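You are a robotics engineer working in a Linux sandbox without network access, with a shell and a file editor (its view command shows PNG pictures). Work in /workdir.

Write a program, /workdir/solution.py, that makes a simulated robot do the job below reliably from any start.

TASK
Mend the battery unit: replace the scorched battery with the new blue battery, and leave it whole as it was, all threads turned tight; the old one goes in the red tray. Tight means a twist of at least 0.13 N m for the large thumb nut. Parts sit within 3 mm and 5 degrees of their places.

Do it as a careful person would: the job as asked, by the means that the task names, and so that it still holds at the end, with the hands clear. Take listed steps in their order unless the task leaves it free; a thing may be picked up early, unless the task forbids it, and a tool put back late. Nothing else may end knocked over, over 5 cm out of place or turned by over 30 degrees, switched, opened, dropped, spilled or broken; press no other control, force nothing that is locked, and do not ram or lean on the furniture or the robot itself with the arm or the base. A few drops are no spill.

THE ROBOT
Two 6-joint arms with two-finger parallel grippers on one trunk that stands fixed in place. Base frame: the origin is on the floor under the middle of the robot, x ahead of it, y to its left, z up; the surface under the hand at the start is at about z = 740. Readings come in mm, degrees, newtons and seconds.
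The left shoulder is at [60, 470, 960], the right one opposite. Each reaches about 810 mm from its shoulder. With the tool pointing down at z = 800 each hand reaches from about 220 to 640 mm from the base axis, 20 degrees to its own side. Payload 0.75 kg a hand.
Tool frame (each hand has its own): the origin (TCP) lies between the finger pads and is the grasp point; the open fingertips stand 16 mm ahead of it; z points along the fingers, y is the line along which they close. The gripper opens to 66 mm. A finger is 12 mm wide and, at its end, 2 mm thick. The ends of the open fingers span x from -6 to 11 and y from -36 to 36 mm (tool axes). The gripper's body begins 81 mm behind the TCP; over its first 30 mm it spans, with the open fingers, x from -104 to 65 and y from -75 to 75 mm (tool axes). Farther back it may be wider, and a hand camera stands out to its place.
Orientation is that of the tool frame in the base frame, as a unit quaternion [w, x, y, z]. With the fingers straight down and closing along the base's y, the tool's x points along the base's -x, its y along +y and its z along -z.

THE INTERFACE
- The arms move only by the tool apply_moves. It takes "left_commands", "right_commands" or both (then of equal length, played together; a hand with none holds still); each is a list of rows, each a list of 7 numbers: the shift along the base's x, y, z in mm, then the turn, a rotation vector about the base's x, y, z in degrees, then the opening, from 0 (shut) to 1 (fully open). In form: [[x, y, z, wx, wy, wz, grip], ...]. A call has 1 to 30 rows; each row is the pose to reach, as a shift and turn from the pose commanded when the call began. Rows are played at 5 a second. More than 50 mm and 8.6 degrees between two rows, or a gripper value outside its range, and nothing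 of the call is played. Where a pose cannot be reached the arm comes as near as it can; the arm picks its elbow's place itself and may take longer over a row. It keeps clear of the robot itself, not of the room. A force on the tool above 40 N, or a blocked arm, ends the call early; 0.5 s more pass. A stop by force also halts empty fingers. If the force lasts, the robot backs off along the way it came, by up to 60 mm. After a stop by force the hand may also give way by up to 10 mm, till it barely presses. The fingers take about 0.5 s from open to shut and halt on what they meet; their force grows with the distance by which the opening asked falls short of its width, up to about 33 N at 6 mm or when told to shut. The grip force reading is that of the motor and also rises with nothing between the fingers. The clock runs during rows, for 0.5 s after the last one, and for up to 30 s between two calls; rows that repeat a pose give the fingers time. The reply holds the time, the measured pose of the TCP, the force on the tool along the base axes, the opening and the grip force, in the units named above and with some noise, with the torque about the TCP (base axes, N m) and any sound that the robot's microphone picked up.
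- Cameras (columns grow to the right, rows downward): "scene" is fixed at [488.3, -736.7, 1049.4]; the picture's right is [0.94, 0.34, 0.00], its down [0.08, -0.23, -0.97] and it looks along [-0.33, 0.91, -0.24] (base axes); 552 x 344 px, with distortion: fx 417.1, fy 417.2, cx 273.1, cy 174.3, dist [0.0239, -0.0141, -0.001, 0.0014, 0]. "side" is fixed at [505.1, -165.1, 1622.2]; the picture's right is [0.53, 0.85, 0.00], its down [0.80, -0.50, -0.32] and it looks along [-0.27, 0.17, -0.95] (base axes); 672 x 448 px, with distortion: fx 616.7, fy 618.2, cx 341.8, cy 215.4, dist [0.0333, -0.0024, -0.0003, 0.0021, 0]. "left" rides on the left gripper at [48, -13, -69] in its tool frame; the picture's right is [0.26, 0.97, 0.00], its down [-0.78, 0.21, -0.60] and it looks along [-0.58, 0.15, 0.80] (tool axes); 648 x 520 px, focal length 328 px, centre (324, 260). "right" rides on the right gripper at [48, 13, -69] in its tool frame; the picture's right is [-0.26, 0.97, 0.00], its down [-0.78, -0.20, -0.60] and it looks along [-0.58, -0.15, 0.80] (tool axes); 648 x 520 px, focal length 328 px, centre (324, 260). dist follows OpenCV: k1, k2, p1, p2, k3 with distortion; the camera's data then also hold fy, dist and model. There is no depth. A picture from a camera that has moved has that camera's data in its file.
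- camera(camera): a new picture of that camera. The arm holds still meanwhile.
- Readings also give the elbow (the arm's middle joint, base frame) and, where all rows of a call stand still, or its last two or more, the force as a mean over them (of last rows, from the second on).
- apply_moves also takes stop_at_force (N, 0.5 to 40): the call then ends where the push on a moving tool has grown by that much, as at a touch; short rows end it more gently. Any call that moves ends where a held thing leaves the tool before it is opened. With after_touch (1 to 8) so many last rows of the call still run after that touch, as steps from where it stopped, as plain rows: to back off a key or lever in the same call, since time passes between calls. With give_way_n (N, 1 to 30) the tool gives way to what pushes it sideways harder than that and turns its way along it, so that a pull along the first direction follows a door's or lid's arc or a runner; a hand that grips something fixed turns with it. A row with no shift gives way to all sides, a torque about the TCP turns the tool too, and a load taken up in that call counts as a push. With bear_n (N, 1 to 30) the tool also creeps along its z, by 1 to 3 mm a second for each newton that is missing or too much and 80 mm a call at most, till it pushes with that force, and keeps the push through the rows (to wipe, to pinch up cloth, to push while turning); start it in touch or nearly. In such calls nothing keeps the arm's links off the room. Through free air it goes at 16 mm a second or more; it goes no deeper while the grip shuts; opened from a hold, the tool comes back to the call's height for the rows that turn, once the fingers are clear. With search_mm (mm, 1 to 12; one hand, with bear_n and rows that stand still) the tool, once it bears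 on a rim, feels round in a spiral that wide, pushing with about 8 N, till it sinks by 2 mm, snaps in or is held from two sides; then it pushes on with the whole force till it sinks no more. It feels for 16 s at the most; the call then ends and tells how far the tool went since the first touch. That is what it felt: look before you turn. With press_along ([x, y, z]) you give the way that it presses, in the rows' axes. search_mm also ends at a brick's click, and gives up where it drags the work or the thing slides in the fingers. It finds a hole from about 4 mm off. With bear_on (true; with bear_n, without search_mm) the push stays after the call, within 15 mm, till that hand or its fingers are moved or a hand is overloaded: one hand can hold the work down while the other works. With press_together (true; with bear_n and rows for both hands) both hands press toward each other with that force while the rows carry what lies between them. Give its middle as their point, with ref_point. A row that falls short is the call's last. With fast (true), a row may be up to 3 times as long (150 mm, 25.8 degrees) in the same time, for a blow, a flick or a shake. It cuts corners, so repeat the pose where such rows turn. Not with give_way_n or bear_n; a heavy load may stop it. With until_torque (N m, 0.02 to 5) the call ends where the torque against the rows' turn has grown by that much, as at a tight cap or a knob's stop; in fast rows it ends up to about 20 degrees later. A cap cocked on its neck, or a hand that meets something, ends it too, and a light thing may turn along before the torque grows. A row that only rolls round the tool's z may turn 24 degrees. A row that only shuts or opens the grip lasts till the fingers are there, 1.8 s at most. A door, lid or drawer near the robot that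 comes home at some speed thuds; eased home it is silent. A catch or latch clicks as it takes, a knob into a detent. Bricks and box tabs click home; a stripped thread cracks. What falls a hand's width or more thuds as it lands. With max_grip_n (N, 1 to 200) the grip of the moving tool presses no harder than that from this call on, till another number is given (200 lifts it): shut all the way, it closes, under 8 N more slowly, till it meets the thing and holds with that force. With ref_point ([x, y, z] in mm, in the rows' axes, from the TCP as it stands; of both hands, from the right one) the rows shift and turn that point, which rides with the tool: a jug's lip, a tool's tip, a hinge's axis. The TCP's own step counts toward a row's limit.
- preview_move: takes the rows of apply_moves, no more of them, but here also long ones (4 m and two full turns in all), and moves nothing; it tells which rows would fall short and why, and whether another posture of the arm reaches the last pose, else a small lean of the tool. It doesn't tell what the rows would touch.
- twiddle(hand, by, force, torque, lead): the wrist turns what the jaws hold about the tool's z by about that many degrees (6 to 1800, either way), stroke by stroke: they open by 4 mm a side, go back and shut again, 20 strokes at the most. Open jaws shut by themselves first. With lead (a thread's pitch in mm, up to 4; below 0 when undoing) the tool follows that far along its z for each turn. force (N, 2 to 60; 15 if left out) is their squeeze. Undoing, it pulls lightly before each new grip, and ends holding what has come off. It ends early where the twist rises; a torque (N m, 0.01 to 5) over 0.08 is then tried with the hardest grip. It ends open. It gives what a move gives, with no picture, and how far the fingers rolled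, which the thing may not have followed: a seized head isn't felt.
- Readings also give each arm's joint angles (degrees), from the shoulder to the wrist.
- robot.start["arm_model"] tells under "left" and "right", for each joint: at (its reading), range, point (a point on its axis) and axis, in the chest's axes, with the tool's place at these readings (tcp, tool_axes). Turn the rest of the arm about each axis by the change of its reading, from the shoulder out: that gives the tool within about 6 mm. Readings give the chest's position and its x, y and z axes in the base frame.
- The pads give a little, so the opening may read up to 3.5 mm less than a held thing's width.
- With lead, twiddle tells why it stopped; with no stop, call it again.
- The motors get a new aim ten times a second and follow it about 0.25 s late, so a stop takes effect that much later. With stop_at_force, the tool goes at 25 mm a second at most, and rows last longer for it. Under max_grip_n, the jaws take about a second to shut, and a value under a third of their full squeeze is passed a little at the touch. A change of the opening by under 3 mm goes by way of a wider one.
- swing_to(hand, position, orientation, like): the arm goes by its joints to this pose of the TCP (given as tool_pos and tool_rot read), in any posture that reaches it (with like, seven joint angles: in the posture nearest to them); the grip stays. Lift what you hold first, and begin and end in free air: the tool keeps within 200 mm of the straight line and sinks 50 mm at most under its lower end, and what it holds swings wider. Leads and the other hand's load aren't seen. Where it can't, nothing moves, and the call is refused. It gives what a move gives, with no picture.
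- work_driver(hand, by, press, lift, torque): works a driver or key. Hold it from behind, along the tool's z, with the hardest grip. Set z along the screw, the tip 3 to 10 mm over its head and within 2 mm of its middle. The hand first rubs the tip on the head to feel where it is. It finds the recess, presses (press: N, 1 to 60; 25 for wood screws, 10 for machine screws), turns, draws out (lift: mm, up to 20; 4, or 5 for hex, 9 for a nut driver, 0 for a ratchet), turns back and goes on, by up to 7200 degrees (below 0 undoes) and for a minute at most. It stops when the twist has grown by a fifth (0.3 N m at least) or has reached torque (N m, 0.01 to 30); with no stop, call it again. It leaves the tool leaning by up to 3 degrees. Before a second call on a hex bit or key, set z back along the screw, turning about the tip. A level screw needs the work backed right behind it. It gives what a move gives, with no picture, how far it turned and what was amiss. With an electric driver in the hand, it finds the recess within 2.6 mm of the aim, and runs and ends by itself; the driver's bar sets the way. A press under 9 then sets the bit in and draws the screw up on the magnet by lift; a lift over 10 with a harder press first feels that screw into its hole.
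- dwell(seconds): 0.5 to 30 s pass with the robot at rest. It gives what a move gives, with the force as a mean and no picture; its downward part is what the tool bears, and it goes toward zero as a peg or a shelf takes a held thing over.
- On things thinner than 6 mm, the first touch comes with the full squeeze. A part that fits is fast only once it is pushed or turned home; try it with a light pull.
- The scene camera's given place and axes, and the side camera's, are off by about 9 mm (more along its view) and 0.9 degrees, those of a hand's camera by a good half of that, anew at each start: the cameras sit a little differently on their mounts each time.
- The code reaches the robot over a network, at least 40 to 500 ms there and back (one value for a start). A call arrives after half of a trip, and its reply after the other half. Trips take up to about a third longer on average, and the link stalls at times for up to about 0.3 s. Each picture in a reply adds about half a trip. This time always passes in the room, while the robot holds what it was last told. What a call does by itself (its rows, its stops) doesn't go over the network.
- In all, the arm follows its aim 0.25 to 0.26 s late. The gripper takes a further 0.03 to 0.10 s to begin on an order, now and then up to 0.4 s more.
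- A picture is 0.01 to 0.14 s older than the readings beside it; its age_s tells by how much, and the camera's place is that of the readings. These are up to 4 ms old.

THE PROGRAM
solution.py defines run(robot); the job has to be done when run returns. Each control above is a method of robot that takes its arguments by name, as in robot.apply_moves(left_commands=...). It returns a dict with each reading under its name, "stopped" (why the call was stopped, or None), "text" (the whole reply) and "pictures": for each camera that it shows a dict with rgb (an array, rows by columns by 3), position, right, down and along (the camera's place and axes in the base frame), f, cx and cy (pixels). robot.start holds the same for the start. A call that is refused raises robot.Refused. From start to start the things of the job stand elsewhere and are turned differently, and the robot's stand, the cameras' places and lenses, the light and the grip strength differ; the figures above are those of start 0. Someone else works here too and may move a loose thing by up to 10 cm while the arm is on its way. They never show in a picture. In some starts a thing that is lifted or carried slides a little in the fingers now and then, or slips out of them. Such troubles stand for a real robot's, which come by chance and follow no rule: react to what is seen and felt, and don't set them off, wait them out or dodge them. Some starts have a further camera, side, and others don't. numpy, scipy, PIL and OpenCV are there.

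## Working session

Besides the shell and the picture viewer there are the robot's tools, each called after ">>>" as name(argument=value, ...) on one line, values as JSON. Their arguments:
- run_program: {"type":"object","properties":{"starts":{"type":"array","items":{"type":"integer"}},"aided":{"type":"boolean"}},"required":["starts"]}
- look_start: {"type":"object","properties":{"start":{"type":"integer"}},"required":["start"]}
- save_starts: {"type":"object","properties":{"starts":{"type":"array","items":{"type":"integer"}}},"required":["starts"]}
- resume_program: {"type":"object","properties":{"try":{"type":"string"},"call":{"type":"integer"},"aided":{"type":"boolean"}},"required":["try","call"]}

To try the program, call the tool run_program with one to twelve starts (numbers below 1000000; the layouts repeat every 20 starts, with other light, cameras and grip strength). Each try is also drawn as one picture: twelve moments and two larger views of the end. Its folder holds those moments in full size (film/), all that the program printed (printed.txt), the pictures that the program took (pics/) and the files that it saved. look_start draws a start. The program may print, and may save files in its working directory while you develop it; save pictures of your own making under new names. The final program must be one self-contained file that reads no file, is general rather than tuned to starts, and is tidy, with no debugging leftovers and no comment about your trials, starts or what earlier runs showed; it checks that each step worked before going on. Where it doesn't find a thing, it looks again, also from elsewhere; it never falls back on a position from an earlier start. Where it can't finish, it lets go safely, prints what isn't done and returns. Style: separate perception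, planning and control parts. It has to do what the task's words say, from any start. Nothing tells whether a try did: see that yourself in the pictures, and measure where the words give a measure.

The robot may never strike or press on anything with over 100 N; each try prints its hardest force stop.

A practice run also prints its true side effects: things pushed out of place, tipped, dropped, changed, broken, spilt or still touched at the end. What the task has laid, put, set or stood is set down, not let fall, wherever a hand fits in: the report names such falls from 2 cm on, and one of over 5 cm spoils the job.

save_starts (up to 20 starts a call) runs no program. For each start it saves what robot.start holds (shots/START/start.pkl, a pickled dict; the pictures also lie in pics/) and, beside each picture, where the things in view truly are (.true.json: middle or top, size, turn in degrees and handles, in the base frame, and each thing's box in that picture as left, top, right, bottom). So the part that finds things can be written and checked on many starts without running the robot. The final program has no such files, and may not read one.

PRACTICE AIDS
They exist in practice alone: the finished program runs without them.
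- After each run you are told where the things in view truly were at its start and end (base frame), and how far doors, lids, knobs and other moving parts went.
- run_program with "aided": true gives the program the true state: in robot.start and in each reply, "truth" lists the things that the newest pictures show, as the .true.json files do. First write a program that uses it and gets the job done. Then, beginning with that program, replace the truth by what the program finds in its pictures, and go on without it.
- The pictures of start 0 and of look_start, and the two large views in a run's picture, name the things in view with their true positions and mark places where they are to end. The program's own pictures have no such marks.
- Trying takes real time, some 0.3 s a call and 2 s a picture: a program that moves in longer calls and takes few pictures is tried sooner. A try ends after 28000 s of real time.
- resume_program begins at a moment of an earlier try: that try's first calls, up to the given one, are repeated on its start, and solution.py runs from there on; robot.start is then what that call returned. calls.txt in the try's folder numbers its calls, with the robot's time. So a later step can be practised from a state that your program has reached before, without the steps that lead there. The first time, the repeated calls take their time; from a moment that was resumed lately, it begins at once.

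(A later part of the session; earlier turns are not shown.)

```bash
cd /workdir && cat src/l_skills.py
```

```text
# ======================================================================================
# Control: looking, picking up, setting down and fitting in
# ======================================================================================

class Trouble(Exception):
    """A step did not work out."""

    weight = 1    # how much it counts toward giving up


class Bump(Trouble):
    """A hand has run into something."""

    weight = 3


class Hands:
    """What the two hands can do.  One works at a time while the other rests out of its way."""

    SAFE_HEIGHT = BENCH + 135
    # Where to try when a part catches: along the tool's x and y, and a twist.  The camera tells x least well.
    ASIDE = ((0, 0, 0), (1.5, 0, 0.7), (-1.5, 0, -0.7), (0, 1.2, -0.4), (0, -1.2, 0.4))

    def __init__(self, rig, arms, scene, planner):
        self.rig, self.arms, self.scene, self.bench, self.planner = rig, arms, scene, scene.bench, planner
        self.resting, self.calibrated = set(), set()
        self.surveyed = False
        self.touched = False        # the case may have been pushed since the last picture
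        self.unclear = Counter()    # how often in a row a part couldn't be made out in the fingers

    # ---- moving

    def check_hold(self, arm):
        part = self.scene.held(arm)
        if part and arm.gap < 0.6 * self.planner.grip(part).width:
            part.lose()
            raise Trouble(f"the {part.name} has slipped out of the fingers")

    def press(self, arm, *targets, stride=2.0, wait=3, touching=True):
        """A slow move that may end in touch; returns why it was stopped, or None."""
        self.touched |= touching and outside(self.scene.case.pose, targets[-1][:3, 3], CASE_HALF) < 40
        stopped = arm.travel(*targets, stride=stride, wait=wait, touching=touching)
        if stopped:
            note('stopped', stopped[:150], arm.gap)  #dbg
            arm.set_grip(arm.grip)
        self.check_hold(arm)
        return stopped

    def move(self, arm, *targets, stride=25.0, wait=3):
        """A move through free air; at the edge of its reach the arm may stay a little short."""
        stopped = self.press(arm, *targets, stride=stride, wait=wait, touching=False)
        if stopped and OUT_OF_REACH not in stopped:
            raise Bump(f"the {arm.side} arm was stopped on its way")
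        if stopped and length(motion(arm.tool, targets[-1])[:3]) > 15:
            raise Trouble(f"the {arm.side} arm doesn't reach so far")

    def _rise(self, arm):
        """The poses by which the hand gets straight up to the safe height."""
        tool = arm.tool
        if tool[2, 3] > self.SAFE_HEIGHT - 10:
            return []
        clear = raised(tool, max(BENCH + 85 - tool[2, 3], 0))
        return [clear, arm.within_reach(raised(tool, self.SAFE_HEIGHT - tool[2, 3]))]

    def rest(self, arm):
        if arm not in self.resting:
            place = self.planner.resting_place(arm)
            if self._rise(arm):
                self.move(arm, *self._rise(arm), place, wait=0)
            arm.swing(place[:3, 3])
            self.resting.add(arm)

    def use(self, arm):
        for other in self.arms:
            if other is not arm:
                self.rest(other)
        self.resting.discard(arm)

    def approach(self, arm, target):
        """Bring the empty hand over the top of everything to a pose above the work."""
        self.use(arm)
        over = arm.within_reach(raised(target, max(self.SAFE_HEIGHT - target[2, 3], 0)))
        self.move(arm, *self._rise(arm), over, arm.within_reach(target, 5))

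    def open(self, arm, gap):
        arm.set_grip(gap / FULL_GAP)

    # ---- looking

    def picture(self, arm):
        if self.touched:
            self.scene.registration.loosen_case(1.5, 1.0)
            self.touched = False
        self.scene.registration.follow(arm)
        return Sight(View(self.rig.call("camera", camera=arm.side)["pictures"][arm.side]), arm)

    def look(self, arm, part):
        """A picture in which the part is found; whatever the hand holds is followed as well."""
        scene, sight = self.scene, self.picture(arm)
        note('look', arm.side, part.name, 'call', len(self.rig.robot.log) - 1)  #dbg
        self.check_hold(arm)
        if scene.held(arm):
            scene.track_held(sight)
        if part is not scene.case:
            scene.track(sight, scene.case)
        if not part.holder and not scene.find(sight, part):
            if part is scene.case:
                self.surveyed = False
            else:
                part.lose()
            raise Trouble(f"the {part.name} isn't where it was")
        return sight

    def _calibrate(self, arm, sights):
        mount, fit = max((calibrate_mount(sight.view, arm.mount, arm.gap) for sight in sights),
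                         key=lambda result: result[1].support)
        note('mount', arm.side, round(fit.support, 2), offset(arm.mount, mount))  #dbg
        if fit.support > 0.5:
            arm.mount = mount
            self.calibrated.add(arm)

    def survey(self):
        """Look over the bench from high up, find every part that isn't known, and map the free places."""
        scene, sights, self.surveyed = self.scene, [], False
        for wide in (False, True):
            for arm in self.arms:
                self.rest(arm)
                self.use(arm)
                self.open(arm, FULL_GAP)
                own = []
                for viewpoint in self.planner.viewpoints(arm, wide):
                    self.move(arm, viewpoint, stride=35)
                    own.append(self.picture(arm))
                if arm not in self.calibrated:
                    self._calibrate(arm, own)
                self.surveyed |= any([scene.find(sight, scene.case) for sight in own])
                sights += own
            if self.surveyed:
                self.bench.draw(sights)
                if all([part.known or self._find_in(sights, part) for part in scene.parts]):
                    return self.bench.mark_clutter()
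        missing = [part for part in scene.parts if not part.known] or [scene.case]
        raise Trouble(f"the {missing[0].name} is nowhere to be seen")

    def inspect(self, part, expected):
        """Look closely at where a part is expected; tells whether it lies about there."""
        arm, tool = self.planner.close_view(part, expected[:3, 3])
        arm.grip = 1.0
        self.approach(arm, tool)
        sight = self.picture(arm)
        note('inspect', arm.side, part.name, expected[:3, 3], 'call', len(self.rig.robot.log) - 1)  #dbg
        self.scene.watch_case(sight)
        return self.scene.identify(sight, part, expected)

    def _find_in(self, sights, part):
        """Find a part with the help of pictures from afar.  One that may have fallen is looked at closely."""
        if part.pose is None or part is self.scene.tray:
            return self.scene.locate(sights, part)
        scene, guesses = self.scene, []
        for _, guess in scene.hints(sights, part, fallen=True):
            apart = all(length(guess[:2, 3] - other[:2, 3]) > 25 for other in guesses)
            if apart and self.planner.in_reach(guess[:3, 3]):
                guesses.append(guess)
        if part is scene.nut and length(scene.off_seat(part, part.pose)[0][:2]) < 15:
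            guesses.insert(1, scene.seat(part))
        if part is scene.new:
            guesses.insert(2, raised(scene.good.pose, 2 * BATTERY_HALF[2]))
        return any(self.inspect(part, guess) for guess in guesses[:4])

    def seek(self, part):
        """Look for a part around the place where it was last.  The nut is too small to be seen
        from afar, so it is sought to either side of that place as well."""
        last = part.pose
        for aside in (0, -200, 200) if part is self.scene.nut else (0,):
            part.rest = pose((0, aside, 0)) @ last
            arm = max(self.arms, key=lambda arm: arm.spare_reach(hand_pose(part.pose[:3, 3])))
            arm.grip, sights = 1.0, []
            for tool in self.planner.lookouts(arm, part.pose[:3, 3]):
                self.approach(arm, tool)
                sights.append(self.picture(arm))
                note('lookout', arm.side, part.name, 'call', len(self.rig.robot.log) - 1)  #dbg
                self.scene.watch_case(sights[-1])
            if self._find_in(sights, part):
                return
        part.rest = last

    # ---- picking up and setting down

    def _give_up_grasp(self, part, grasp):
        """Next time take the part in another way, and look for it anew if it is loose."""
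        self.planner.misses.append(part.pose @ grasp)
        if not part.mounted:
            part.lose()

    def close_on(self, arm, part, grasp):
        """Go the last way down, and shut the fingers on the part."""
        target = part.pose @ grasp
        self.press(arm, target, stride=5)
        if arm.tool[2, 3] < target[2, 3] + 9:    # else a finger has landed on something
            arm.settle(target, (1, 1, 1.5, 1.2, 1.2, 3 if part is self.scene.nut else 1), 4)
        note('at', part.name, motion(target, arm.tool))  #dbg
        if part is self.scene.old and part.mounted:    # only its upper half stands out of the pocket
            arm.bear(3)
        arm.set_grip(0, max_grip_n=200)
        if abs(arm.gap - self.planner.grip(part).width) > 4.5:
            self._give_up_grasp(part, grasp)
            raise Trouble(f"the fingers have missed the {part.name}")

    def _close_in(self, arm, part, grasp):
        """Bring the open fingers down over the part, with two looks on the way."""
        scene, planned, lying = self.scene, part.pose, part.lying
        arm.grip = self.planner.grip(part).opening / FULL_GAP
        self.approach(arm, raised(planned @ grasp, 55))
        for height in (20, None):
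            self.look(arm, scene.case if part.mounted else part)
            change = offset(planned, part.pose)
            if length(change[:2]) > 25 or abs(change[5]) > 15 or part.lying != lying:
                raise Trouble(f"the {part.name} has been moved")
            if height:
                self.move(arm, arm.within_reach(raised(part.pose @ grasp, height), 5), stride=12)

    def pick(self, arm, part, grasp):
        try:
            self._close_in(arm, part, grasp)
        except Bump:
            self._give_up_grasp(part, grasp)
            raise
        self.close_on(arm, part, grasp)
        part.attach(arm)
        self.lift(arm)

    def lift(self, arm):
        """Draw the held part straight up, clear of what it sat in, and see how it is held."""
        scene, start = self.scene, arm.tool
        part = scene.held(arm)
        self.press(arm, raised(start, 15), stride=3)
        on_stud = part in (scene.nut, scene.bar) and length(scene.off_seat(part, part.pose)[0][:2]) < NUT_RADIUS
        if on_stud and scene.case_rise(self.picture(arm)) > 4:
            self.press(arm, raised(start, -2), stride=3)
            scene.bar.put(scene.seat(scene.bar), mounted=True)    # only the nut's thread can hold it so
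            scene.nut.put(raised(scene.seat(scene.nut), THREAD_LENGTH), mounted=True)
            self.let_go(arm)
            raise Trouble(f"the unit comes up with the {part.name}")
        self.move(arm, self.planner.route(part, part.pose)[0], stride=6)
        self.look(arm, part)
        note('in hand', part.in_hand[:3, 3], part.in_hand[:2, 2] * 57.3, arm.gap)  #dbg

    def carry_to(self, arm, goal):
        self.move(arm, *self.planner.route(self.scene.held(arm), goal))

    def let_go(self, arm):
        arm.bear(-0.5)
        self.open(arm, arm.gap + 12)
        self.move(arm, arm.tool @ pose((0, 0, -35)), stride=8)

    def lower(self, arm, goal):
        """Lower the held part until it, or a fingertip, meets the ground; tells whether it got that far."""
        part = self.scene.held(arm)
        target = goal @ inverse(part.in_hand)
        tips = carry(target, [(x, 0, TIP_Z) for x in TIP_X])[:, 2].min()
        target = raised(target, max(goal[2, 3] - np.abs(goal[2, :3]) @ part.half - tips, 0))
        self.move(arm, raised(target, 10), stride=8)
        self.press(arm, raised(target, -4), stride=3)
        note('down', part.name, part.pose[2, 3] - goal[2, 3], arm.tool[2, 3] - target[2, 3])  #dbg
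        return arm.tool[2, 3] - target[2, 3] < 7

    def release(self, arm, goal):
        """Let go of the lowered part, and see where it has come to lie."""
        part = self.scene.held(arm)
        settled = tilt_of(goal) < 5 and part.pose[2, 3] - goal[2, 3] < 7
        part.put(level_pose(*part.pose[:2, 3], goal[2, 3], yaw_of(part.pose)))
        self.let_go(arm)
        if settled:
            self.look(arm, part)
        else:
            part.lose()
            if not self.inspect(part, part.pose):
                raise Trouble(f"the {part.name} has rolled away")

    def park(self, arm, onward, well_away=False):
        """Set the held part down on a free place of the bench.  Where the hand is held up on the way
        down, try elsewhere; if that happens again, it is the part that hangs lower than thought."""
        part, held_up = self.scene.held(arm), False
        for _ in range(5):
            move = self.planner.choose(part, self.planner.parking(part, onward, well_away))
            if move.goal is None:
                break
            note('park', part.name, move.goal[:3, 3] - self.scene.case.pose[:3, 3], yaw_of(move.goal), move.cost)  #dbg
            self.carry_to(arm, move.goal)
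            self.bench.recheck(self.look(arm, part))
            if self.planner.room(part, move.goal[None])[0] > 4:
                if self.lower(arm, move.goal) or held_up:
                    return self.release(arm, move.goal)
                held_up = True
                self.bench.strike_out(move.goal[:3, 3])
                self.lift(arm)
        raise Trouble(f"there is no free place for the {part.name}")

    def lay_in_tray(self, arm):
        part = self.scene.held(arm)
        for _ in range(4):
            move = self.planner.choose(part, self.planner.tray())
            if move.goal is None:
                break
            self.carry_to(arm, move.goal)
            before = self.scene.tray.pose
            self.look(arm, self.scene.tray)
            change = self.scene.tray.pose[:3, 3] - before[:3, 3]
            if length(change) < 15:
                if self.lower(arm, pose(change) @ move.goal):
                    return self.release(arm, pose(change) @ move.goal)
                break
        raise Trouble(f"the {part.name} doesn't get down into the tray")

    # ---- putting right what has fallen

    def drag(self, part):
        """Press on the part's top with the shut fingertips, and slide it to where it is easier to take."""
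        cost, arm, touch, goal = self.planner.drag(part)
        note('drag', part.name, cost, goal[:3, 3] - part.pose[:3, 3])  #dbg
        if np.isinf(cost):
            raise Trouble(f"no hand reaches the {part.name}")
        arm.grip = 0.02
        self.approach(arm, raised(part.pose @ touch, 30))
        self.press(arm, raised(part.pose @ touch, -2), stride=3)
        self.press(arm, goal @ inverse(part.pose) @ raised(arm.tool, -5), stride=4)
        self.move(arm, raised(arm.tool, 40), stride=8)
        part.lose()
        if not self.inspect(part, goal):
            raise Trouble(f"the {part.name} has slid away")

    def _take_over(self, giver, taker, grasp):
        """With the hands facing each other, close in on the giver's part by sight and take it."""
        part, scene = self.scene.held(giver), self.scene
        seen, leeway = part.pose, scene.FOUND
        for back in (55, 30, 16):
            self.move(taker, seen @ part.body @ grasp @ pose((0, 0, -back)), stride=10)
            self.check_hold(giver)
            sight = self.picture(taker)
            fit = scene.fit(sight, part, seen, leeway)
            note('take over', back, 'call', len(self.rig.robot.log) - 1, fit is not None and offset(seen, fit))  #dbg
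            if fit is None:
                raise Trouble(f"the {part.name} isn't seen in the other hand")
            seen, leeway = fit, scene.HELD
        target = seen @ part.body @ grasp
        self.move(taker, target, stride=3)
        taker.settle(target, (1, 1, 1, 2, 2, 2), 5)
        note('taker at', offset(target, taker.tool))  #dbg
        taker.set_grip(0, max_grip_n=200)
        if abs(taker.gap - self.planner.grip(part).width) > 4.5:
            self.open(taker, FULL_GAP)
            raise Trouble(f"the other hand has missed the {part.name}")
        self.open(giver, giver.gap + 14)
        part.put(seen @ part.body)
        part.lying = UPRIGHT
        part.attach(taker)

    def turn_over(self, giver):
        """Turn the held part over by passing it to the other hand."""
        part, taker = self.scene.held(giver), next(arm for arm in self.arms if arm is not giver)
        meeting, grasp = self.planner.meeting(giver, taker, part)
        apart = pose((0, 0, -110))
        stations = {giver: meeting @ apart, taker: meeting @ part.in_hand @ part.body @ grasp @ apart}
        self.move(giver, *self._rise(giver), hand_pose(stations[giver][:3, 3]), wait=0)
        self.resting.clear()
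        try:
            self.open(taker, self.planner.grip(part).opening + 6)
            self.move(giver, stations[giver])
            self.move(taker, stations[taker])
            self.move(giver, meeting, stride=15)
            self._take_over(giver, taker, grasp)
        finally:
            for arm in sorted(self.arms, key=lambda arm: arm is part.holder):
                away = hand_pose(stations[arm][:3, 3]) if arm is part.holder else self.planner.resting_place(arm)
                arm.travel(stations[arm], stride=10, wait=0)
                arm.travel(away)
        self.use(taker)
        self.look(taker, part)

    # ---- fitting in

    def over_seat(self, part, yaw, height, aside=(0, 0, 0)):
        """The tool's pose with which the held part stands so high over its seat."""
        x, y, twist = aside
        return self.scene.seat(part) @ level_pose(0, 0, height, yaw + twist) @ inverse(part.in_hand) @ pose((x, y, 0))

    def _height(self, part):
        return self.scene.off_seat(part, part.pose)[0][2]

    def _hover(self, arm, yaw, height, aside=(0, 0, 0)):
        spin = 5.0 if self.scene.held(arm) is self.scene.nut else 0.35
        arm.settle(self.over_seat(self.scene.held(arm), yaw, height, aside), (0.4, 0.4, 2.5, 0.8, 0.8, spin), 4)
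        self.check_hold(arm)

    def line_up(self, arm, yaw, entry, aside=(0, 0, 0)):
        """Hold the part just above the height at which it would first touch, and right over its seat."""
        part, scene = self.scene.held(arm), self.scene
        self.carry_to(arm, scene.seat(part) @ level_pose(0, 0, 0, yaw))
        before = scene.case.pose
        self.look(arm, scene.case)
        if length(scene.case.pose[:2, 3] - before[:2, 3]) > 15:
            raise Trouble("the unit has been moved")
        self.unclear[part] = 0 if part.made_out else self.unclear[part] + 1
        if tilt_of(part.in_hand) > 12 or self.unclear[part] in (1, 2):    # after two fresh grips, go by feel
            raise Trouble(f"the {part.name} may hang askew in the fingers")
        self.move(arm, self.over_seat(part, yaw, entry + 6), stride=5)
        for _ in range(3):
            self._hover(arm, yaw, entry + 5)
            self.look(arm, scene.case)
            miss = motion(arm.tool, self.over_seat(part, yaw, entry + 5))
            note('line up', miss)  #dbg
            if length(miss[:2]) < 1.5 and (abs(miss[5]) < 1 or part is scene.nut):
                break
        self._hover(arm, yaw, entry + 4, aside)

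    def _pass(self, arm, yaw, entry):
        """Lower the part past a rim at this height; where it catches, lift it and try a little aside.
        Tells whether it passed."""
        part = self.scene.held(arm)
        for aside in self.ASIDE:
            if any(aside):
                self.press(arm, self.over_seat(part, yaw, entry + 4, aside))
                self._hover(arm, yaw, entry + 3, aside)
            self.press(arm, self.over_seat(part, yaw, entry - 6, aside))
            note('pass', entry, aside, self.scene.off_seat(part, part.pose))  #dbg
            if self._height(part) < entry - 2.5:
                return True
        return False

    def fit_in(self, arm, goal):
        """Put the held battery into its pocket, or the bar onto the stud and the pins."""
        part, scene = self.scene.held(arm), self.scene
        yaw = 180.0 * round(yaw_of(inverse(scene.seat(part)) @ goal) / 180)
        foot = scene.seat(part)[2, 3] - part.half[2] - BENCH
        entries = [top - foot for top in ((STUD_TOP, PIN_TOP) if part is scene.bar else (DECK,))]
        for _ in range(3):
            self.line_up(arm, yaw, entries[0])
            if all(self._pass(arm, yaw, entry) for entry in entries):
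                tips_below = TIP_Z - part.in_hand[2, 3]
                home = 0.0 if part is scene.bar else max(tips_below, 0.0)    # the fingertips meet the deck first
                self.press(arm, self.over_seat(part, yaw, home - 4), stride=3)
                note('home', home, scene.off_seat(part, part.pose))  #dbg
                part.put(scene.seat(part), mounted=True)
                self.let_go(arm)
                return self.confirm_seated(arm, part)
            self.press(arm, raised(arm.tool, entries[0] + 8 - self._height(part)), stride=3)
        raise Trouble(f"the {part.name} doesn't go into its place")

    def confirm_seated(self, arm, part):
        scene = self.scene
        seen = scene.fit(self.look(arm, scene.case), part, part.pose, scene.HELD)
        note('seated', seen is not None and scene.off_seat(part, seen))  #dbg
        if seen is None or not scene.seated(part, seen):
            part.lose()
            raise Trouble(f"the {part.name} isn't seated")
```

```bash
cd /workdir && cat src/h_plan.py
```

```text
# ======================================================================================
# Planning: which hand takes a part how, and where it sets it down
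# ======================================================================================

Grip = namedtuple("Grip", "width opening poses")    # poses: of the tool, in the part's frame
Goals = namedtuple("Goals", "poses costs exact")    # poses that a part may end in; exact ones need a square grasp
Move = namedtuple("Move", "cost arm grasp goal")


def turned(p, yaws):
    return np.array([p @ level_pose(0, 0, 0, yaw) for yaw in yaws])


def platform_clearance(tools):
    """How far these tool poses are from those that the robot refuses for the sake of its platform."""
    x, _, z = (tools[:, :3, 3] + tools[:, :3, :3] @ HAND_MIDDLE).T
    narrow = (tools[:, 0, 0] < 0) & (np.abs(tools[:, 0, 1]) < 0.15)
    return x - np.where(narrow, np.interp(z, *KEEP_OFF_NARROW), np.interp(z, *KEEP_OFF))


class Planner:
    """Costs are in mm of detour that would be worth making to avoid something."""

    RELAY, STRETCHED, BLOCKED = 250.0, 500.0, 2000.0
    CLEARANCE = 9.0
    MOST_ROLL = 163.0
    TIPPING = 30.0    # a part on its side that is set down so slanted falls upright

    def __init__(self, scene, arms):
        self.scene, self.bench, self.arms = scene, scene.bench, arms
        self.misses = []    # tool poses at which a grasp has failed

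    def grip(self, part):
        """A battery is taken near one end, where the finger passes the stud.  The nut is taken a little
        farther in than the TCP, which lies near the pads' edge."""
        if part is self.scene.nut:
            yaws = range(0, 360, 180 if part.lying == ON_SIDE else 45)
            height = 13 if part.lying == UPRIGHT else 12
            return Grip(22.4, 44.0, [hand_pose((0, 0, height), yaw) @ pose((-1.6, 0, 0)) for yaw in yaws])
        if part is self.scene.bar:
            width = 2 * part.half[0] - 0.6
            return Grip(width, width + 14.6, [hand_pose((0, 0, 12.5), yaw) @ pose((-3, 0, 0)) for yaw in (-90, 90)])
        width = 2 * part.half[1] - 0.7
        height, opening = (TIP_Z, width + 9.7) if part.mounted else (13.0, width + 12.7)
        return Grip(width, opening, [hand_pose((0, 0, height), yaw) @ pose((-19, 0, 0)) for yaw in (0, 180)])

    def _leaning_grasps(self, part):
        """The grasps, with the hand leaning to either side about the fingers' pads."""
        pad = pose((np.mean(TIP_X), 0, TIP_Z - 4))
        return [(grasp @ nudged(pad, (0, 0, 0, 0, lean, 0)) @ inverse(pad), abs(lean))
                for grasp in self.grip(part).poses for lean in (-32, -16, 16, 32)]

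    def _fingertips(self, part, back=0.0):
        return np.array([finger_corner(side, self.grip(part).opening, back, near, True)
                         for near in (0, 1) for side in (-1, 1)])

    def _cost(self, arm, part, tools):
        """How ill each of these tool poses suits the arm when it works on the part."""
        def placed(points):
            return np.einsum("nij,pj->npi", tools[:, :3, :3], points) + tools[:, None, :3, 3]

        def strikes(points, margin, depth):
            return (BENCH + self.scene.tops(points, margin, skip=part) > points[..., 2] + depth).any(1)

        spare, roll, off_platform = arm.spare_reach(tools), np.abs(arm.roll_at(tools)), platform_clearance(tools)
        tilt = np.degrees(np.arccos(np.clip(-tools[:, 2, 2], -1, 1)))
        corners = placed(HAND_CORNERS)
        knuckles = placed(np.concatenate([knuckle_corners(side, self.grip(part).opening) for side in (-1, 1)]))
        blocked = (strikes(placed(self._fingertips(part)), 2.0, 5.0) | strikes(knuckles, 5.0, -2.0)
                   | (spare < 2) | arm.shoulder_spent(tools))
        grazing = strikes(placed(self._fingertips(part, 16)), 0.0, 0.0)
        low_over_clutter = (self.bench.cluttered(corners) * np.maximum(BENCH + 140 - corners[..., 2], 0)).sum(1)
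        at_bulk = ((self.bench.headroom(knuckles) < 5) & (knuckles[..., 2] < BENCH + 140)).any(1)
        cost = (2 * np.maximum(50 - spare, 0) + self.STRETCHED * (spare < 20) + 0.5 * np.maximum(roll - 120, 0)
                + 2 * tilt + self.BLOCKED * blocked + 60 * grazing + low_over_clutter / 2
                + self.STRETCHED * (ramp(off_platform, 16, 0) + at_bulk))
        if tilt.max() > 10:
            cost += self.BLOCKED / 2 * strikes(np.concatenate([corners, knuckles], 1), 30.0, -12.0)
        for miss in self.misses:
            near = np.linalg.norm(tools[:, :3, 3] - miss[:3, 3], axis=1) < 12
            cost += self.BLOCKED / 2 * (near & (np.abs(tools - miss)[:, :3, :3].max((1, 2)) < 0.4))
        return np.where((spare < -15) | (roll > self.MOST_ROLL) | (tilt > 38) | (off_platform < 3), np.inf, cost)

    def seat(self, part):
        poses = turned(self.scene.seat(part), range(0, 360, 90 if part is self.scene.nut else 180))
        return Goals(poses, np.zeros(len(poses)), True)

    def tray(self):
        """In the middle of the tray, and lengthwise if the arm can."""
        yaws = np.arange(0, 360, 15)
        middle = self.scene.tray.pose @ pose((0, 0, TRAY_WALL - TRAY_HALF[2] + self.scene.old.half[2]))
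        return Goals(turned(middle, yaws), 0.5 * np.abs(wrap(yaws, 180)), False)

    def _footprints(self, part, poses):
        """Points under the part, and under the fingers that open beside it, for each pose."""
        body = plan_grid((0, 0), part.half, part.half[:2].min() - 0.01, 0.0).reshape(-1, 3)
        ends = part.half * [(x, y, 0) for x in (-1, 1) for y in (-1, 1)]
        tips = [carry(grasp, self._fingertips(part)) for grasp in self.grip(part).poses[:4]]
        points = np.concatenate([body, ends] + tips)
        return np.einsum("nij,pj->npi", poses[:, :3, :3], points) + poses[:, None, :3, 3]

    def room(self, part, poses):
        return self.bench.room(self._footprints(part, poses), skip=part).min(1)

    @staticmethod
    def _slanted(part, rotation):
        """The step from lying flat on the bench to standing on one edge with this slant."""
        return pose((0, 0, np.abs(rotation[2]) @ part.half - part.half[2]), rotation)

    def _shared(self, points, spare):
        """Whether both hands reach each point with so much to spare."""
        tools = np.tile(hand_pose((0, 0, 0)), (*points.shape[:-1], 1, 1))
        tools[..., :3, 3] = points
        return np.all([arm.spare_reach(tools) > spare for arm in self.arms], 0)

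    def _crowding(self, places):
        """How much worse off the long bar is for a parking place, with the nut at each of these places."""
        bar = self.scene.bar
        goals, losses = self.parking(bar, self.seat(bar)), np.full(len(places), self.BLOCKED / 2)
        for k in np.argsort(goals.costs)[:400]:
            clear = outside(goals.poses[k], places, bar.half) > NUT_RADIUS + 20
            losses[clear] = np.minimum(losses[clear], goals.costs[k] - goals.costs.min())
        return losses - losses.min(initial=self.BLOCKED / 2)

    def parking(self, part, onward, well_away=False):
        """Free places on the bench from which some hand can take the part on to its goals.  Those well away
        from what both hands reach will do even if the part must be handed back from there."""
        scene = self.scene
        places = plan_grid(scene.case.pose[:2, 3], (220, 340), 10.0, BENCH + part.half[2]).reshape(-1, 3)
        places = places[self.bench.room(places, skip=part) > part.half[:2].min() + 8]
        yaws = yaw_of(part.pose) + np.arange(0, 360, 90 if part is scene.nut else 30)
        poses = np.tile(turned(np.eye(4), yaws), (len(places), 1, 1))
        poses[:, :3, 3] = np.repeat(places, len(yaws), 0)
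        room = self.room(part, poses)
        poses, room = poses[room > 8], room[room > 8]
        costs = 0.4 * np.linalg.norm(poses[:, :2, 3] - scene.case.pose[:2, 3], axis=1) + 4 * np.maximum(26 - room, 0)
        costs += 6 * np.maximum(90 - self.bench.headroom(poses[:, :3, 3]), 0)
        if well_away:
            costs[self._shared(self._footprints(part, poses), -60).any(1)] = np.inf
        elif part in (scene.nut, scene.bar):    # leave free what both hands reach
            costs += 500 * self._shared(self._footprints(part, poses), 20).mean(1)
        if part is scene.nut:    # it rolls if it is let fall
            costs += 1.5 * np.maximum(self.bench.front + 90 - poses[:, 0, 3], 0)
            if scene.bar.mounted and not scene.new.mounted:
                costs += self._crowding(poses[:, :3, 3])
        at_most = self.STRETCHED + self.RELAY if well_away else np.inf
        costs += np.min([self._cost(arm, part, poses @ grasp)
                         + min((self._cost(arm, part, onward.poses @ grasp) + onward.costs).min(), at_most)
                         for arm in self.arms for grasp in self.grip(part).poses[::len(self.grip(part).poses) // 2]], 0)
        level = poses
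        if part.lying == ON_SIDE:
            poses = level @ self._slanted(part, turn(-self.TIPPING * part.hinge))
        if part.holder and tilt_of(part.in_hand) > 12:    # at worst it is set down as it hangs
            hanging = hand_pose((0, 0, 0)) @ part.in_hand
            hanging = turn((0, 0, -yaw_of(hanging))) @ hanging[:3, :3]
            poses = np.concatenate([poses, level @ self._slanted(part, hanging)])
            costs = np.r_[costs, costs + self.STRETCHED]
        return Goals(poses[np.isfinite(costs)], costs[np.isfinite(costs)], False)

    def _grasps(self, part, square):
        """The ways to take the part, with their costs, the best first."""
        def rated(grasps):
            return [(self._cost(arm, part, (part.pose @ grasp)[None])[0] + lean, arm, grasp)
                    for arm in self.arms for grasp, lean in grasps]

        if part.holder:
            return [(0.0, part.holder, inverse(part.in_hand))]
        ways = rated([(grasp, 0) for grasp in self.grip(part).poses])
        if not square and not part.mounted and (part.perched or part.lying != UPRIGHT
                                                or min(cost for cost, _, _ in ways) > self.RELAY / 2):
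            ways += rated(self._leaning_grasps(part))
        return sorted(ways, key=lambda way: way[0])

    def hemmed_in(self, part):
        """Whether the fingers find no room beside the part, or the hand none above it."""
        return not part.mounted and self._grasps(part, False)[0][0] >= self.BLOCKED

    def choose(self, part, goals):
        """The best way to bring the part to one of the goals; its cost is infinite if there is none."""
        best = Move(np.inf, None, None, None)
        for first, arm, grasp in self._grasps(part, goals.exact)[:24]:
            if len(goals.poses) and first + goals.costs.min() < best.cost:
                tools = goals.poses @ grasp
                rolling = np.abs(arm.roll_at(tools) - arm.roll_at(part.pose @ grasp))
                costs = first + goals.costs + self._cost(arm, part, tools) + 0.15 * rolling
                if costs.min() < best.cost:
                    best = Move(costs.min(), arm, grasp, goals.poses[costs.argmin()])
        return best

    def next_move(self, part, goals):
        """The first move toward the goals, and whether it only hands the part on by way of the bench."""
        if goals.exact and (part.perched or part.lying != UPRIGHT):
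            return self.choose(part, self.parking(part, goals)), True
        direct = self.choose(part, goals)
        if direct.cost > self.RELAY:
            relay = self.choose(part, self.parking(part, goals))
            if relay.cost + self.RELAY < direct.cost:
                return relay, True
        return direct, False

    def in_the_way(self, part, goals):
        """The loose part, if any, that lies where this one could be handed on toward its goals."""
        scene = self.scene
        others = [other for other in (scene.nut, scene.bar, scene.new) if other is not part and not other.mounted]
        for other in others:
            other.known = False
        relay = self.choose(part, self.parking(part, goals))
        for other in others:
            other.known = True
        if others and relay.cost < self.BLOCKED:
            return min(others, key=lambda other: outside(other.pose, relay.goal[:3, 3], other.half))
        return None

    def drag(self, part):
        """The move by which the shut fingertips slide a part toward where it is easier to take."""
        shifts = 40 * ring_outline(np.zeros(3), 1.0, "dark").points
        goals = np.array([pose(shift) @ part.pose for shift in shifts])
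        body = carry(part.pose, plan_grid((0, 0), 0.8 * part.half, 4.0, 0.0)).reshape(-1, 3)
        foot = part.pose[2, 3] - part.half[2] - BENCH
        hindered = sum((self.scene.tops(body + share * shifts[:, None], 0.0, skip=part) > foot + 5).sum(1)
                       for share in (0.25, 0.5, 1.0))
        room = self.bench.room(body + shifts[:, None], skip=part).mean(1)
        taking = np.min([self._cost(arm, part, goals @ grasp)
                         for arm in self.arms for grasp in self.grip(part).poses], 0)
        goal = goals[np.argmin(hindered - room + 0.02 * np.minimum(taking, 2 * self.BLOCKED))]
        top = part.pose[:3, 3] + (0, 0, part.half[2] + TIP_Z)
        arm, tool = self._best_tool(part, lambda yaw: hand_pose(top, yaw) @ pose((-np.mean(TIP_X), 0, 0)))
        return Move(self._cost(arm, part, tool[None])[0], arm, inverse(part.pose) @ tool, goal)

    def _best_tool(self, part, tool_at):
        """The arm, and the turn of the hand, that suit best."""
        tools = np.array([tool_at(yaw) for yaw in range(0, 360, 45)])
        costs = np.array([np.minimum(self._cost(arm, part, tools), 4 * self.BLOCKED)
                          + 0.2 * np.abs(arm.roll_at(tools)) - 0.1 * arm.spare_reach(tools) for arm in self.arms])
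        a, k = np.unravel_index(costs.argmin(), costs.shape)
        return self.arms[a], tools[k]

    def in_reach(self, place):
        return any(arm.spare_reach(hand_pose(place)) > -40 for arm in self.arms)

    def close_view(self, part, place):
        """The arm and the tool's pose from which the camera sees a place closely and aslant.
        Beside clutter, whose height isn't known, the hand stays higher."""
        height = max(self.scene.tops(place, 75.0, skip=part) + 32, self.scene.tops(place, 5.0, skip=part) + 62,
                     95.0 * (self.bench.cluttered(plan_grid(place, (45, 45), 9.0, 0.0)).max() > 0.8))
        return self._best_tool(part, lambda yaw: hand_pose((*place[:2], BENCH + height), yaw) @ pose((20, 0, 0)))

    def lookouts(self, arm, place):
        """Poses from which the camera sees the bench all round a place."""
        return [arm.within_reach(hand_pose((place[0] + ahead, place[1], BENCH + 160))) for ahead in (-25, 45, -95)]

    def meeting(self, giver, taker, part):
        """For passing a part that is upside down: the giver's tool pose, level and toward the other arm,
        and the grasp on the part's true top that keeps the taker's fingers farthest from the giver's."""
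        side = np.sign(giver.kinematics.shoulder[1])
        place = (self.scene.case.pose[0, 3] - 30, 0.0, BENCH + 170)
        tool = pose(place, turn((-90 * side, 0, 0))) @ hand_pose((0, 0, 0))
        lying, part.lying = part.lying, UPRIGHT
        grasps, part.lying = self.grip(part).poses, lying
        tips = np.array([(np.mean(TIP_X), y, TIP_Z) for y in (-part.half[1], part.half[1])])

        def worth(grasp):
            between = part.in_hand @ part.body @ grasp
            apart = np.linalg.norm(carry(between, tips)[:, None] - tips, axis=2).min()
            return min(apart, 12.0) - 0.05 * abs(taker.posture(tool @ between)[5])

        return tool, max(grasps, key=worth)

    def route(self, part, goal):
        """Tool poses that carry the held part to above the goal, no higher than need be.  The part is
        turned at the start, as far as the wrist allows there."""
        start, radius = part.pose, length(part.half[:2])
        places = np.linspace(start[:2, 3], goal[:2, 3], int(length(goal[:2, 3] - start[:2, 3]) / 22) + 2)
        tops = np.maximum(self.scene.tops(places, radius + 22, skip=part), 2 * TRAY_HALF[2])
        tops = np.where(self.bench.cluttered(places) > 0.2, np.maximum(tops, STUD_TOP), tops)
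        if abs(wrap(yaw_of(goal) - yaw_of(start))) > 30:
            tops[0] = max(tops[0], STUD_TOP)
        heights = BENCH + tops + self.CLEARANCE + max(np.abs(p[2, :3]) @ part.half for p in (start, goal))
        grasp = inverse(part.in_hand)
        poses = np.array([pose((*place, z), goal[:3, :3]) for place, z in zip(places, heights)])
        rolls = part.holder.roll_at(poses @ grasp)
        rolls = rolls[-1] + wrap(rolls - rolls[-1])
        excesses = rolls - np.clip(rolls, -self.MOST_ROLL, self.MOST_ROLL)
        poses = [raised(start, heights[0] - start[2, 3])] + [moved(p, np.r_[np.zeros(5), -excess])
                                                             for p, excess in zip(poses, excesses)]
        return [p @ grasp for p in poses]

    def viewpoints(self, arm, wide):
        """High places on the arm's own side; from each the camera sees a strip across the bench."""
        side = np.sign(arm.kinematics.shoulder[1])
        places = ((260, 340), (380, 340), (500, 300)) if wide else ((230, 140), (330, 140), (430, 140))
        return [arm.within_reach(hand_pose((x, side * y, BENCH + 350)), 30) for x, y in places]

    def resting_place(self, arm):
        return hand_pose((300.0, 330.0 * np.sign(arm.kinematics.shoulder[1]), BENCH + 260))
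```

```bash
cd /workdir && cat src/m_thread.py src/n_job.py; cat tests/carry0.py; echo ------; cat tests/carry1.py
```

```text
class NutTurner:
    """Turns the thumb nut in strokes of the wrist's last joint, with a look before each new grip."""

    SWEEP = 165.0                  # the joint goes this far to either side
    FREE = THREAD_LENGTH - 0.5     # height above its seat at which the nut rests loose on the stud
    INWARD = 0.6                   # from the pads' edge; a nut held farther off the joint's axis drags the case
    LIGHT_PULL = 7.0               # how far a free nut would rise; too little to lift the unit
    STIFFNESS = 0.17               # N m for each degree by which the joint trails its aim
    FRICTION = 0.07                # N m that the joint itself takes
    SNUG, FAIR, TIGHT = 0.07, 0.17, 0.25

    def __init__(self, hands):
        self.hands, self.scene, self.nut = hands, hands.scene, hands.scene.nut
        self.thread_left = 0.0     # the nut surely has this far to go to its seat
        self.snug = False          # it has been felt to reach its seat

    def _arm(self):
        return max(self.hands.arms, key=lambda arm: arm.spare_reach(hand_pose(self.nut.pose[:3, 3])))

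    def _tool(self, arm, roll, height):
        """The tool so high over the nut's middle, with the last joint at this angle."""
        place = self.nut.pose[:3, 3] + (0, 0, height)
        return hand_pose(place, roll - arm.roll_at(hand_pose(place)))

    def _come_over(self, arm, roll):
        arm.grip = self.hands.planner.grip(self.nut).opening / FULL_GAP
        self.hands.approach(arm, self._tool(arm, 0.9 * roll, 65))
        self.hands.look(arm, self.scene.case)
        self.hands.move(arm, self._tool(arm, 0.9 * roll, 28), stride=12)
        arm.roll(roll - arm.roll_angle)

    def _upright(self, arm, height):
        return hand_pose(self.nut.pose[:3, 3] + (0, 0, height), yaw_of(arm.tool) + 180)

    def _rise(self, arm):
        """How high the nut stands above its seat."""
        sight = self.hands.look(arm, self.scene.case)
        rise = self.scene.measure_nut(sight)
        note('rise', rise)  #dbg
        if rise is None:
            if not self.scene.track(sight, self.nut):
                self.nut.lose()
            raise Trouble("the thumb nut isn't upright on the stud")
        return rise

    def _grip(self, arm):
        """Take hold of the nut and bear on it lightly; returns how the last joint trails in free air."""
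        target = self._upright(arm, 13.3) @ pose((-self.INWARD, 0, 0))
        self.hands.press(arm, target, stride=5)
        arm.settle(target, (1.2, 1, 2, 1.2, 1.2, 5), 4)
        note('grip', motion(target, arm.tool)[:3])  #dbg
        slack = arm.roll_trail
        arm.set_grip(0, max_grip_n=200)
        if abs(arm.gap - self.hands.planner.grip(self.nut).width) > 4.5:
            raise Trouble("the fingers have missed the thumb nut")
        arm.bear(2)
        return slack

    def _stroke(self, arm, roll):
        """Turn the gripped nut till the last joint is at this angle; returns how far the nut has climbed."""
        start = arm.roll_angle
        stopped = arm.roll(roll - start)
        self.hands.touched = True
        self.hands.check_hold(arm)
        if stopped or arm.gap < 0.6 * self.hands.planner.grip(self.nut).width:
            raise Trouble("the fingers have slid off the thumb nut")
        return THREAD_PITCH * (arm.roll_angle - start) / 360

    def _draw_back(self, arm, roll):
        """Let go, and turn the hand back above the nut."""
        self.hands.open(arm, self.hands.planner.grip(self.nut).opening)
        self.hands.move(arm, self._upright(arm, 26), stride=8, wait=1)
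        arm.roll(roll - arm.roll_angle)

    def _has_left(self, arm, start):
        """Whether the hand has risen from this pose, and the unit hasn't come up with it."""
        rise = arm.tool[2, 3] - start[2, 3]
        note('pull', rise)  #dbg
        return rise > 3 and rise - self.scene.case_rise(self.hands.picture(arm)) > 2.5

    def _comes_off(self, arm, pull):
        """Pull on the gripped nut; tells whether it leaves the unit.  A stiff joint may give way late, so
        that is asked again once the arm is slack.  A nut that stays is put back as it was."""
        start = arm.tool
        arm.pull(pull)
        if self._has_left(arm, start):
            return True
        arm.bear(1)
        if self._has_left(arm, start):
            return True
        if arm.tool[2, 3] > start[2, 3] + 1.5:
            self.hands.press(arm, start)
        return False

    def unscrew(self):
        """Ends with the nut in the hand.  Stiff joints may swallow a light pull, so each is a little harder."""
        arm, pull = self._arm(), self.LIGHT_PULL
        self._come_over(arm, -self.SWEEP)
        undone = self._rise(arm)
        for _ in range(14):
            self._grip(arm)
            undone += self._stroke(arm, self.SWEEP)
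            over = arm.tool[2, 3] - self.scene.seat(self.nut)[2, 3] - self.FREE
            if undone > THREAD_LENGTH - 0.1:
                if self._comes_off(arm, pull):
                    self.nut.put(level_pose(*arm.tool[:2, 3], arm.tool[2, 3] - over))
                    self.nut.attach(arm)
                    return self.hands.lift(arm)
                pull = min(pull + 2.5, 2 * self.LIGHT_PULL)
            self._draw_back(arm, -self.SWEEP)
            undone = max(undone, self._rise(arm) - 0.3)
        raise Trouble("the thumb nut doesn't come off")

    def start(self, arm):
        """Set the held nut on the stud and give it its first turn."""
        hands, nut = self.hands, self.nut
        entry = STUD_TOP + BENCH - (self.scene.seat(nut)[2, 3] - NUT_HALF_HEIGHT)
        for aside in hands.ASIDE:
            tool = self.scene.seat(nut) @ inverse(nut.in_hand)
            yaw = self.SWEEP - 8 - arm.roll_at(tool)
            hands.line_up(arm, yaw, entry, aside)
            hands.press(arm, hands.over_seat(nut, yaw, self.FREE - 3.5, aside))
            arm.bear(4)
            note('on stud', self.scene.off_seat(nut, nut.pose)[0])  #dbg
            self._stroke(arm, -self.SWEEP)
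            if not self._comes_off(arm, self.LIGHT_PULL):
                self.thread_left, self.snug = THREAD_LENGTH - THREAD_PITCH, False
                nut.put(raised(self.scene.seat(nut), self.thread_left), mounted=True)
                return self._draw_back(arm, self.SWEEP)
            hands.lift(arm)
        raise Trouble("the thumb nut doesn't take the thread")

    def _feel_home(self, arm, slack):
        """Turn on in short steps to the end of the stroke; returns the twist once the nut is tight.
        The twist has to show both in the torque and in how far the last joint trails.  Fingers that
        slip over the flutes for long at a fair twist can give no more.  The nut creeps in the fingers
        during a stroke, so it gets a fresh grip for the last turn."""
        last, best, slipping = 0.0, 0.0, 0.0
        while arm.roll_angle > 10 - self.SWEEP:
            step = 6.0 if last > self.SNUG or self.snug else 15.0
            if arm.roll(-step, wait=1):
                if best > self.FAIR:
                    return best
                raise Trouble("the wrist was stopped while it turned the thumb nut")
            torque = arm.reading("ft_torque")[2]
            now = min(self.STIFFNESS * (slack - arm.roll_trail) - self.FRICTION, torque)
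            note('twist %.0f %.2f' % (arm.roll_angle, now), arm.reading('ft_torque')[2], arm.gap) if now > 0.06 or last > 0.06 else 0  #dbg
            last, best = now, max(best, (now + last) / 2)
            slipping += step * (best > self.FAIR)
            if best > self.TIGHT or now > 1.5 * self.TIGHT or slipping > 60:
                arm.roll(now / self.STIFFNESS)
                return max(best, now)
            if torque > self.FAIR and not self.snug:
                self.snug = True
                if arm.roll_angle < self.SWEEP - 90:
                    break
        return None

    def tighten(self):
        """Run the nut down and turn it tight; returns the twist."""
        arm = self._arm()
        if length(arm.tool[:3, 3] - self.nut.pose[:3, 3]) > 40 or arm.roll_angle < self.SWEEP - 10:
            self._come_over(arm, self.SWEEP)
        for _ in range(18):
            far = min(self.thread_left, self._rise(arm) - 1.2) > 1.3
            self.thread_left -= THREAD_PITCH
            slack = self._grip(arm)
            if far:
                self._stroke(arm, -self.SWEEP)
            else:
                twist = self._feel_home(arm, slack)
                if twist:
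                    self._draw_back(arm, arm.roll_angle)
                    if self._rise(arm) < 2.5:
                        return twist
                    raise Trouble("the thumb nut is stuck above the bar")
            self._draw_back(arm, self.SWEEP)
        raise Trouble("the thumb nut doesn't come tight")


# ======================================================================================
# The job
# ======================================================================================

class Job:
    """The steps.  Which is next follows from where the parts are, so the job is taken up again after a mishap."""

    MOST_STEPS, MOST_REPEATS = 45, 8

    def __init__(self, robot):
        rig = Rig(robot)
        self.troubles = (Trouble, robot.Refused, ValueError, cv2.error)    # the last two: a picture that gives no fit
        self.arms = [Arm(rig, side) for side in ("left", "right")]
        self.scene = Scene(self.arms)
        self.planner = Planner(self.scene, self.arms)
        self.hands = Hands(rig, self.arms, self.scene, self.planner)
        self.turner = NutTurner(self.hands)
        self.tight = False

    def steps_left(self):
        scene = self.scene
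        nut, bar, old, new = scene.nut, scene.bar, scene.old, scene.new
        clamped = new.mounted and bar.mounted
        nut_on, bar_on = nut.mounted or nut.perched, bar.mounted or bar.perched
        steps = [("take off the thumb nut", self.take_off_nut, nut_on and not clamped),
                 ("take off the clamp bar", lambda: self.set_aside(bar), bar_on and not new.mounted),
                 ("lay the scorched battery in the tray", self.discard_old, not scene.in_tray(old)),
                 ("put in the new battery", lambda: self.mount(new), not new.mounted),
                 ("put on the clamp bar", lambda: self.mount(bar), not clamped),
                 ("put on the thumb nut", self.put_on_nut, not (clamped and nut.mounted)),
                 ("turn the thumb nut tight", self.tighten, not self.tight)]
        return [(name, step) for name, step, due in steps if due]

    def fetch(self, part, goals):
        """Get the part into a hand that reaches one of the goals.  On the way it may have to be slid free,
        turned upright or handed on by the bench."""
        for _ in range(8):
            if self.planner.hemmed_in(part):
                self.hands.drag(part)
                continue
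            move, relayed = self.planner.next_move(part, goals)
            if move.cost >= self.planner.BLOCKED and self.make_way(part, goals):
                continue
            if move.arm is None:
                break
            note('fetch', part.name, part.lying, move.arm.side, relayed, round(move.cost), 'roll', move.arm.roll_at(part.pose @ move.grasp).round(), 'tilt', tilt_of(part.pose @ move.grasp))  #dbg
            if not part.holder:
                self.hands.pick(move.arm, part, move.grasp)
            if not relayed:
                return move
            if goals.exact and part.lying == UPSIDE_DOWN:
                self.hands.turn_over(move.arm)
            self.hands.park(part.holder, goals)
        raise Trouble(f"no hand can bring the {part.name} to its place")

    def make_way(self, part, goals):
        """Clear the place by which the part can be handed on; tells whether something was moved for that."""
        other = self.planner.in_the_way(part, goals)
        if other is None:
            return False
        onward = self.planner.seat(other)
        move = self.planner.choose(other, self.planner.parking(other, onward, well_away=True))
        note('make way', other.name, move.cost)  #dbg
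        if move.cost >= self.planner.BLOCKED:
            return False
        self.hands.pick(move.arm, other, move.grasp)
        self.hands.park(move.arm, onward, well_away=True)
        return True

    def set_aside(self, part):
        if part.perched and self.planner.hemmed_in(part):
            self.hands.drag(part)
        if part.mounted or part.perched:
            move = self.planner.choose(part, self.planner.parking(part, self.planner.seat(part)))
            if move.arm is None:
                raise Trouble(f"no hand can set the {part.name} aside")
            self.hands.pick(move.arm, part, move.grasp)
        if part.holder:
            self.hands.park(part.holder, self.planner.seat(part))

    def take_off_nut(self):
        if self.scene.nut.mounted:
            self.turner.unscrew()
        self.set_aside(self.scene.nut)

    def discard_old(self):
        self.hands.lay_in_tray(self.fetch(self.scene.old, self.planner.tray()).arm)

    def mount(self, part):
        move = self.fetch(part, self.planner.seat(part))
        self.hands.fit_in(move.arm, move.goal)

    def put_on_nut(self):
        self.turner.start(self.fetch(self.scene.nut, self.planner.seat(self.scene.nut)).arm)

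    def tighten(self):
        print(f"The thumb nut is tight at about {self.turner.tighten():.2f} N m.")
        self.tight = True

    def free_hands(self):
        """Set down what is held, and let go of whatever else is between the fingers."""
        for arm in self.arms:
            part = self.scene.held(arm)
            if part:
                self.hands.lift(arm)
                self.hands.park(arm, self.planner.tray() if part is self.scene.old else self.planner.seat(part))
            elif arm.grip == 0:
                self.hands.open(arm, max(arm.gap + 12, 42))

    def find_parts(self):
        hands = self.hands
        for part in self.scene.parts:
            if hands.surveyed and not part.known and part.pose is not None:
                hands.seek(part)
        if not (hands.surveyed and all(part.known for part in self.scene.parts)):
            hands.survey()

    def work(self):
        """Do step after step, till none is left or the same trouble keeps coming back."""
        troubles = Counter()
        for _ in range(self.MOST_STEPS):
            name = "take stock"
            try:
                self.free_hands()
                self.find_parts()
                if not self.steps_left():
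                    return
                name, step = self.steps_left()[0]
                note('==', name, 'call', len(self.hands.rig.robot.log) - 1, 't', self.hands.rig.readings['time_s']); snapshot(self)  #dbg
                step()
            except self.troubles as trouble:
                print(f"Trying to {name}: {trouble}.")
                note('call', len(self.hands.rig.robot.log) - 1); snapshot(self)  #dbg
                troubles[str(trouble)] += getattr(trouble, "weight", 1)
                if troubles[str(trouble)] >= self.MOST_REPEATS:
                    return

    def finish(self):
        for _ in range(3):
            try:
                self.free_hands()
                for arm in self.arms:
                    self.hands.rest(arm)
                break
            except self.troubles as trouble:
                print(f"Trying to draw the hands back: {trouble}.")
        left = [name for name, _ in self.steps_left()]
        print("Not done: " + "; ".join(left) + "." if left else "The battery unit is mended.")


def run(robot):
    job = Job(robot)
    job.work()
    job.finish()
def run(robot):
    job=Job(robot); h=job.hands; sc=job.scene
    job.find_parts(); job.turner.unscrew(); snapshot(job)
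    nut=sc.nut; arm=nut.holder
    note('SAG',arm.sag,'lead',arm.lead,'joints',arm.joints,'spare',arm.spare_reach(arm.tool),'nut',nut.pose[:3,3],'case',sc.case.pose[:3,3])
    move=job.planner.choose(nut,job.planner.parking(nut,job.planner.seat(nut)))
    R=job.planner.route(nut,move.goal)
    note('goal',move.goal[:3,3],[(r@nut.in_hand)[:3,3].round().tolist() for r in R])
    P=arm._path(R,25); aims,lead=arm._led(P)
    for p,a in zip(P,aims): note('   ',p,a-p)
    h.carry_to(arm,move.goal); h.look(arm,nut)
    note('end',nut.pose[:3,3])
------
def truth(robot,side):
    r=robot.camera(camera=side)
    return [(x['name'][-4:],x['centre']) for x in r['truth'] if x['name'][-3:] in('nut','ase')]
def run(robot):
    job=restore(robot,'/workdir/runs/081_start129/snap_84.pkl'); h=job.hands; sc=job.scene
    nut=sc.nut; arm=nut.holder
    move=job.planner.choose(nut,job.planner.parking(nut,job.planner.seat(nut)))
    R=job.planner.route(nut,move.goal)
    P=arm._path(R,25); aims,lead=arm._led(P)
    print(nut.pose[:3,3],arm.joints,truth(robot,'right'))
    for a,b in ((0,1),(1,9),(9,17),(17,18),(18,19)):
        arm._play(aims[a:b]); print(b,nut.pose[:3,3],arm.joints-P[b-1],truth(robot,'right'))
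```

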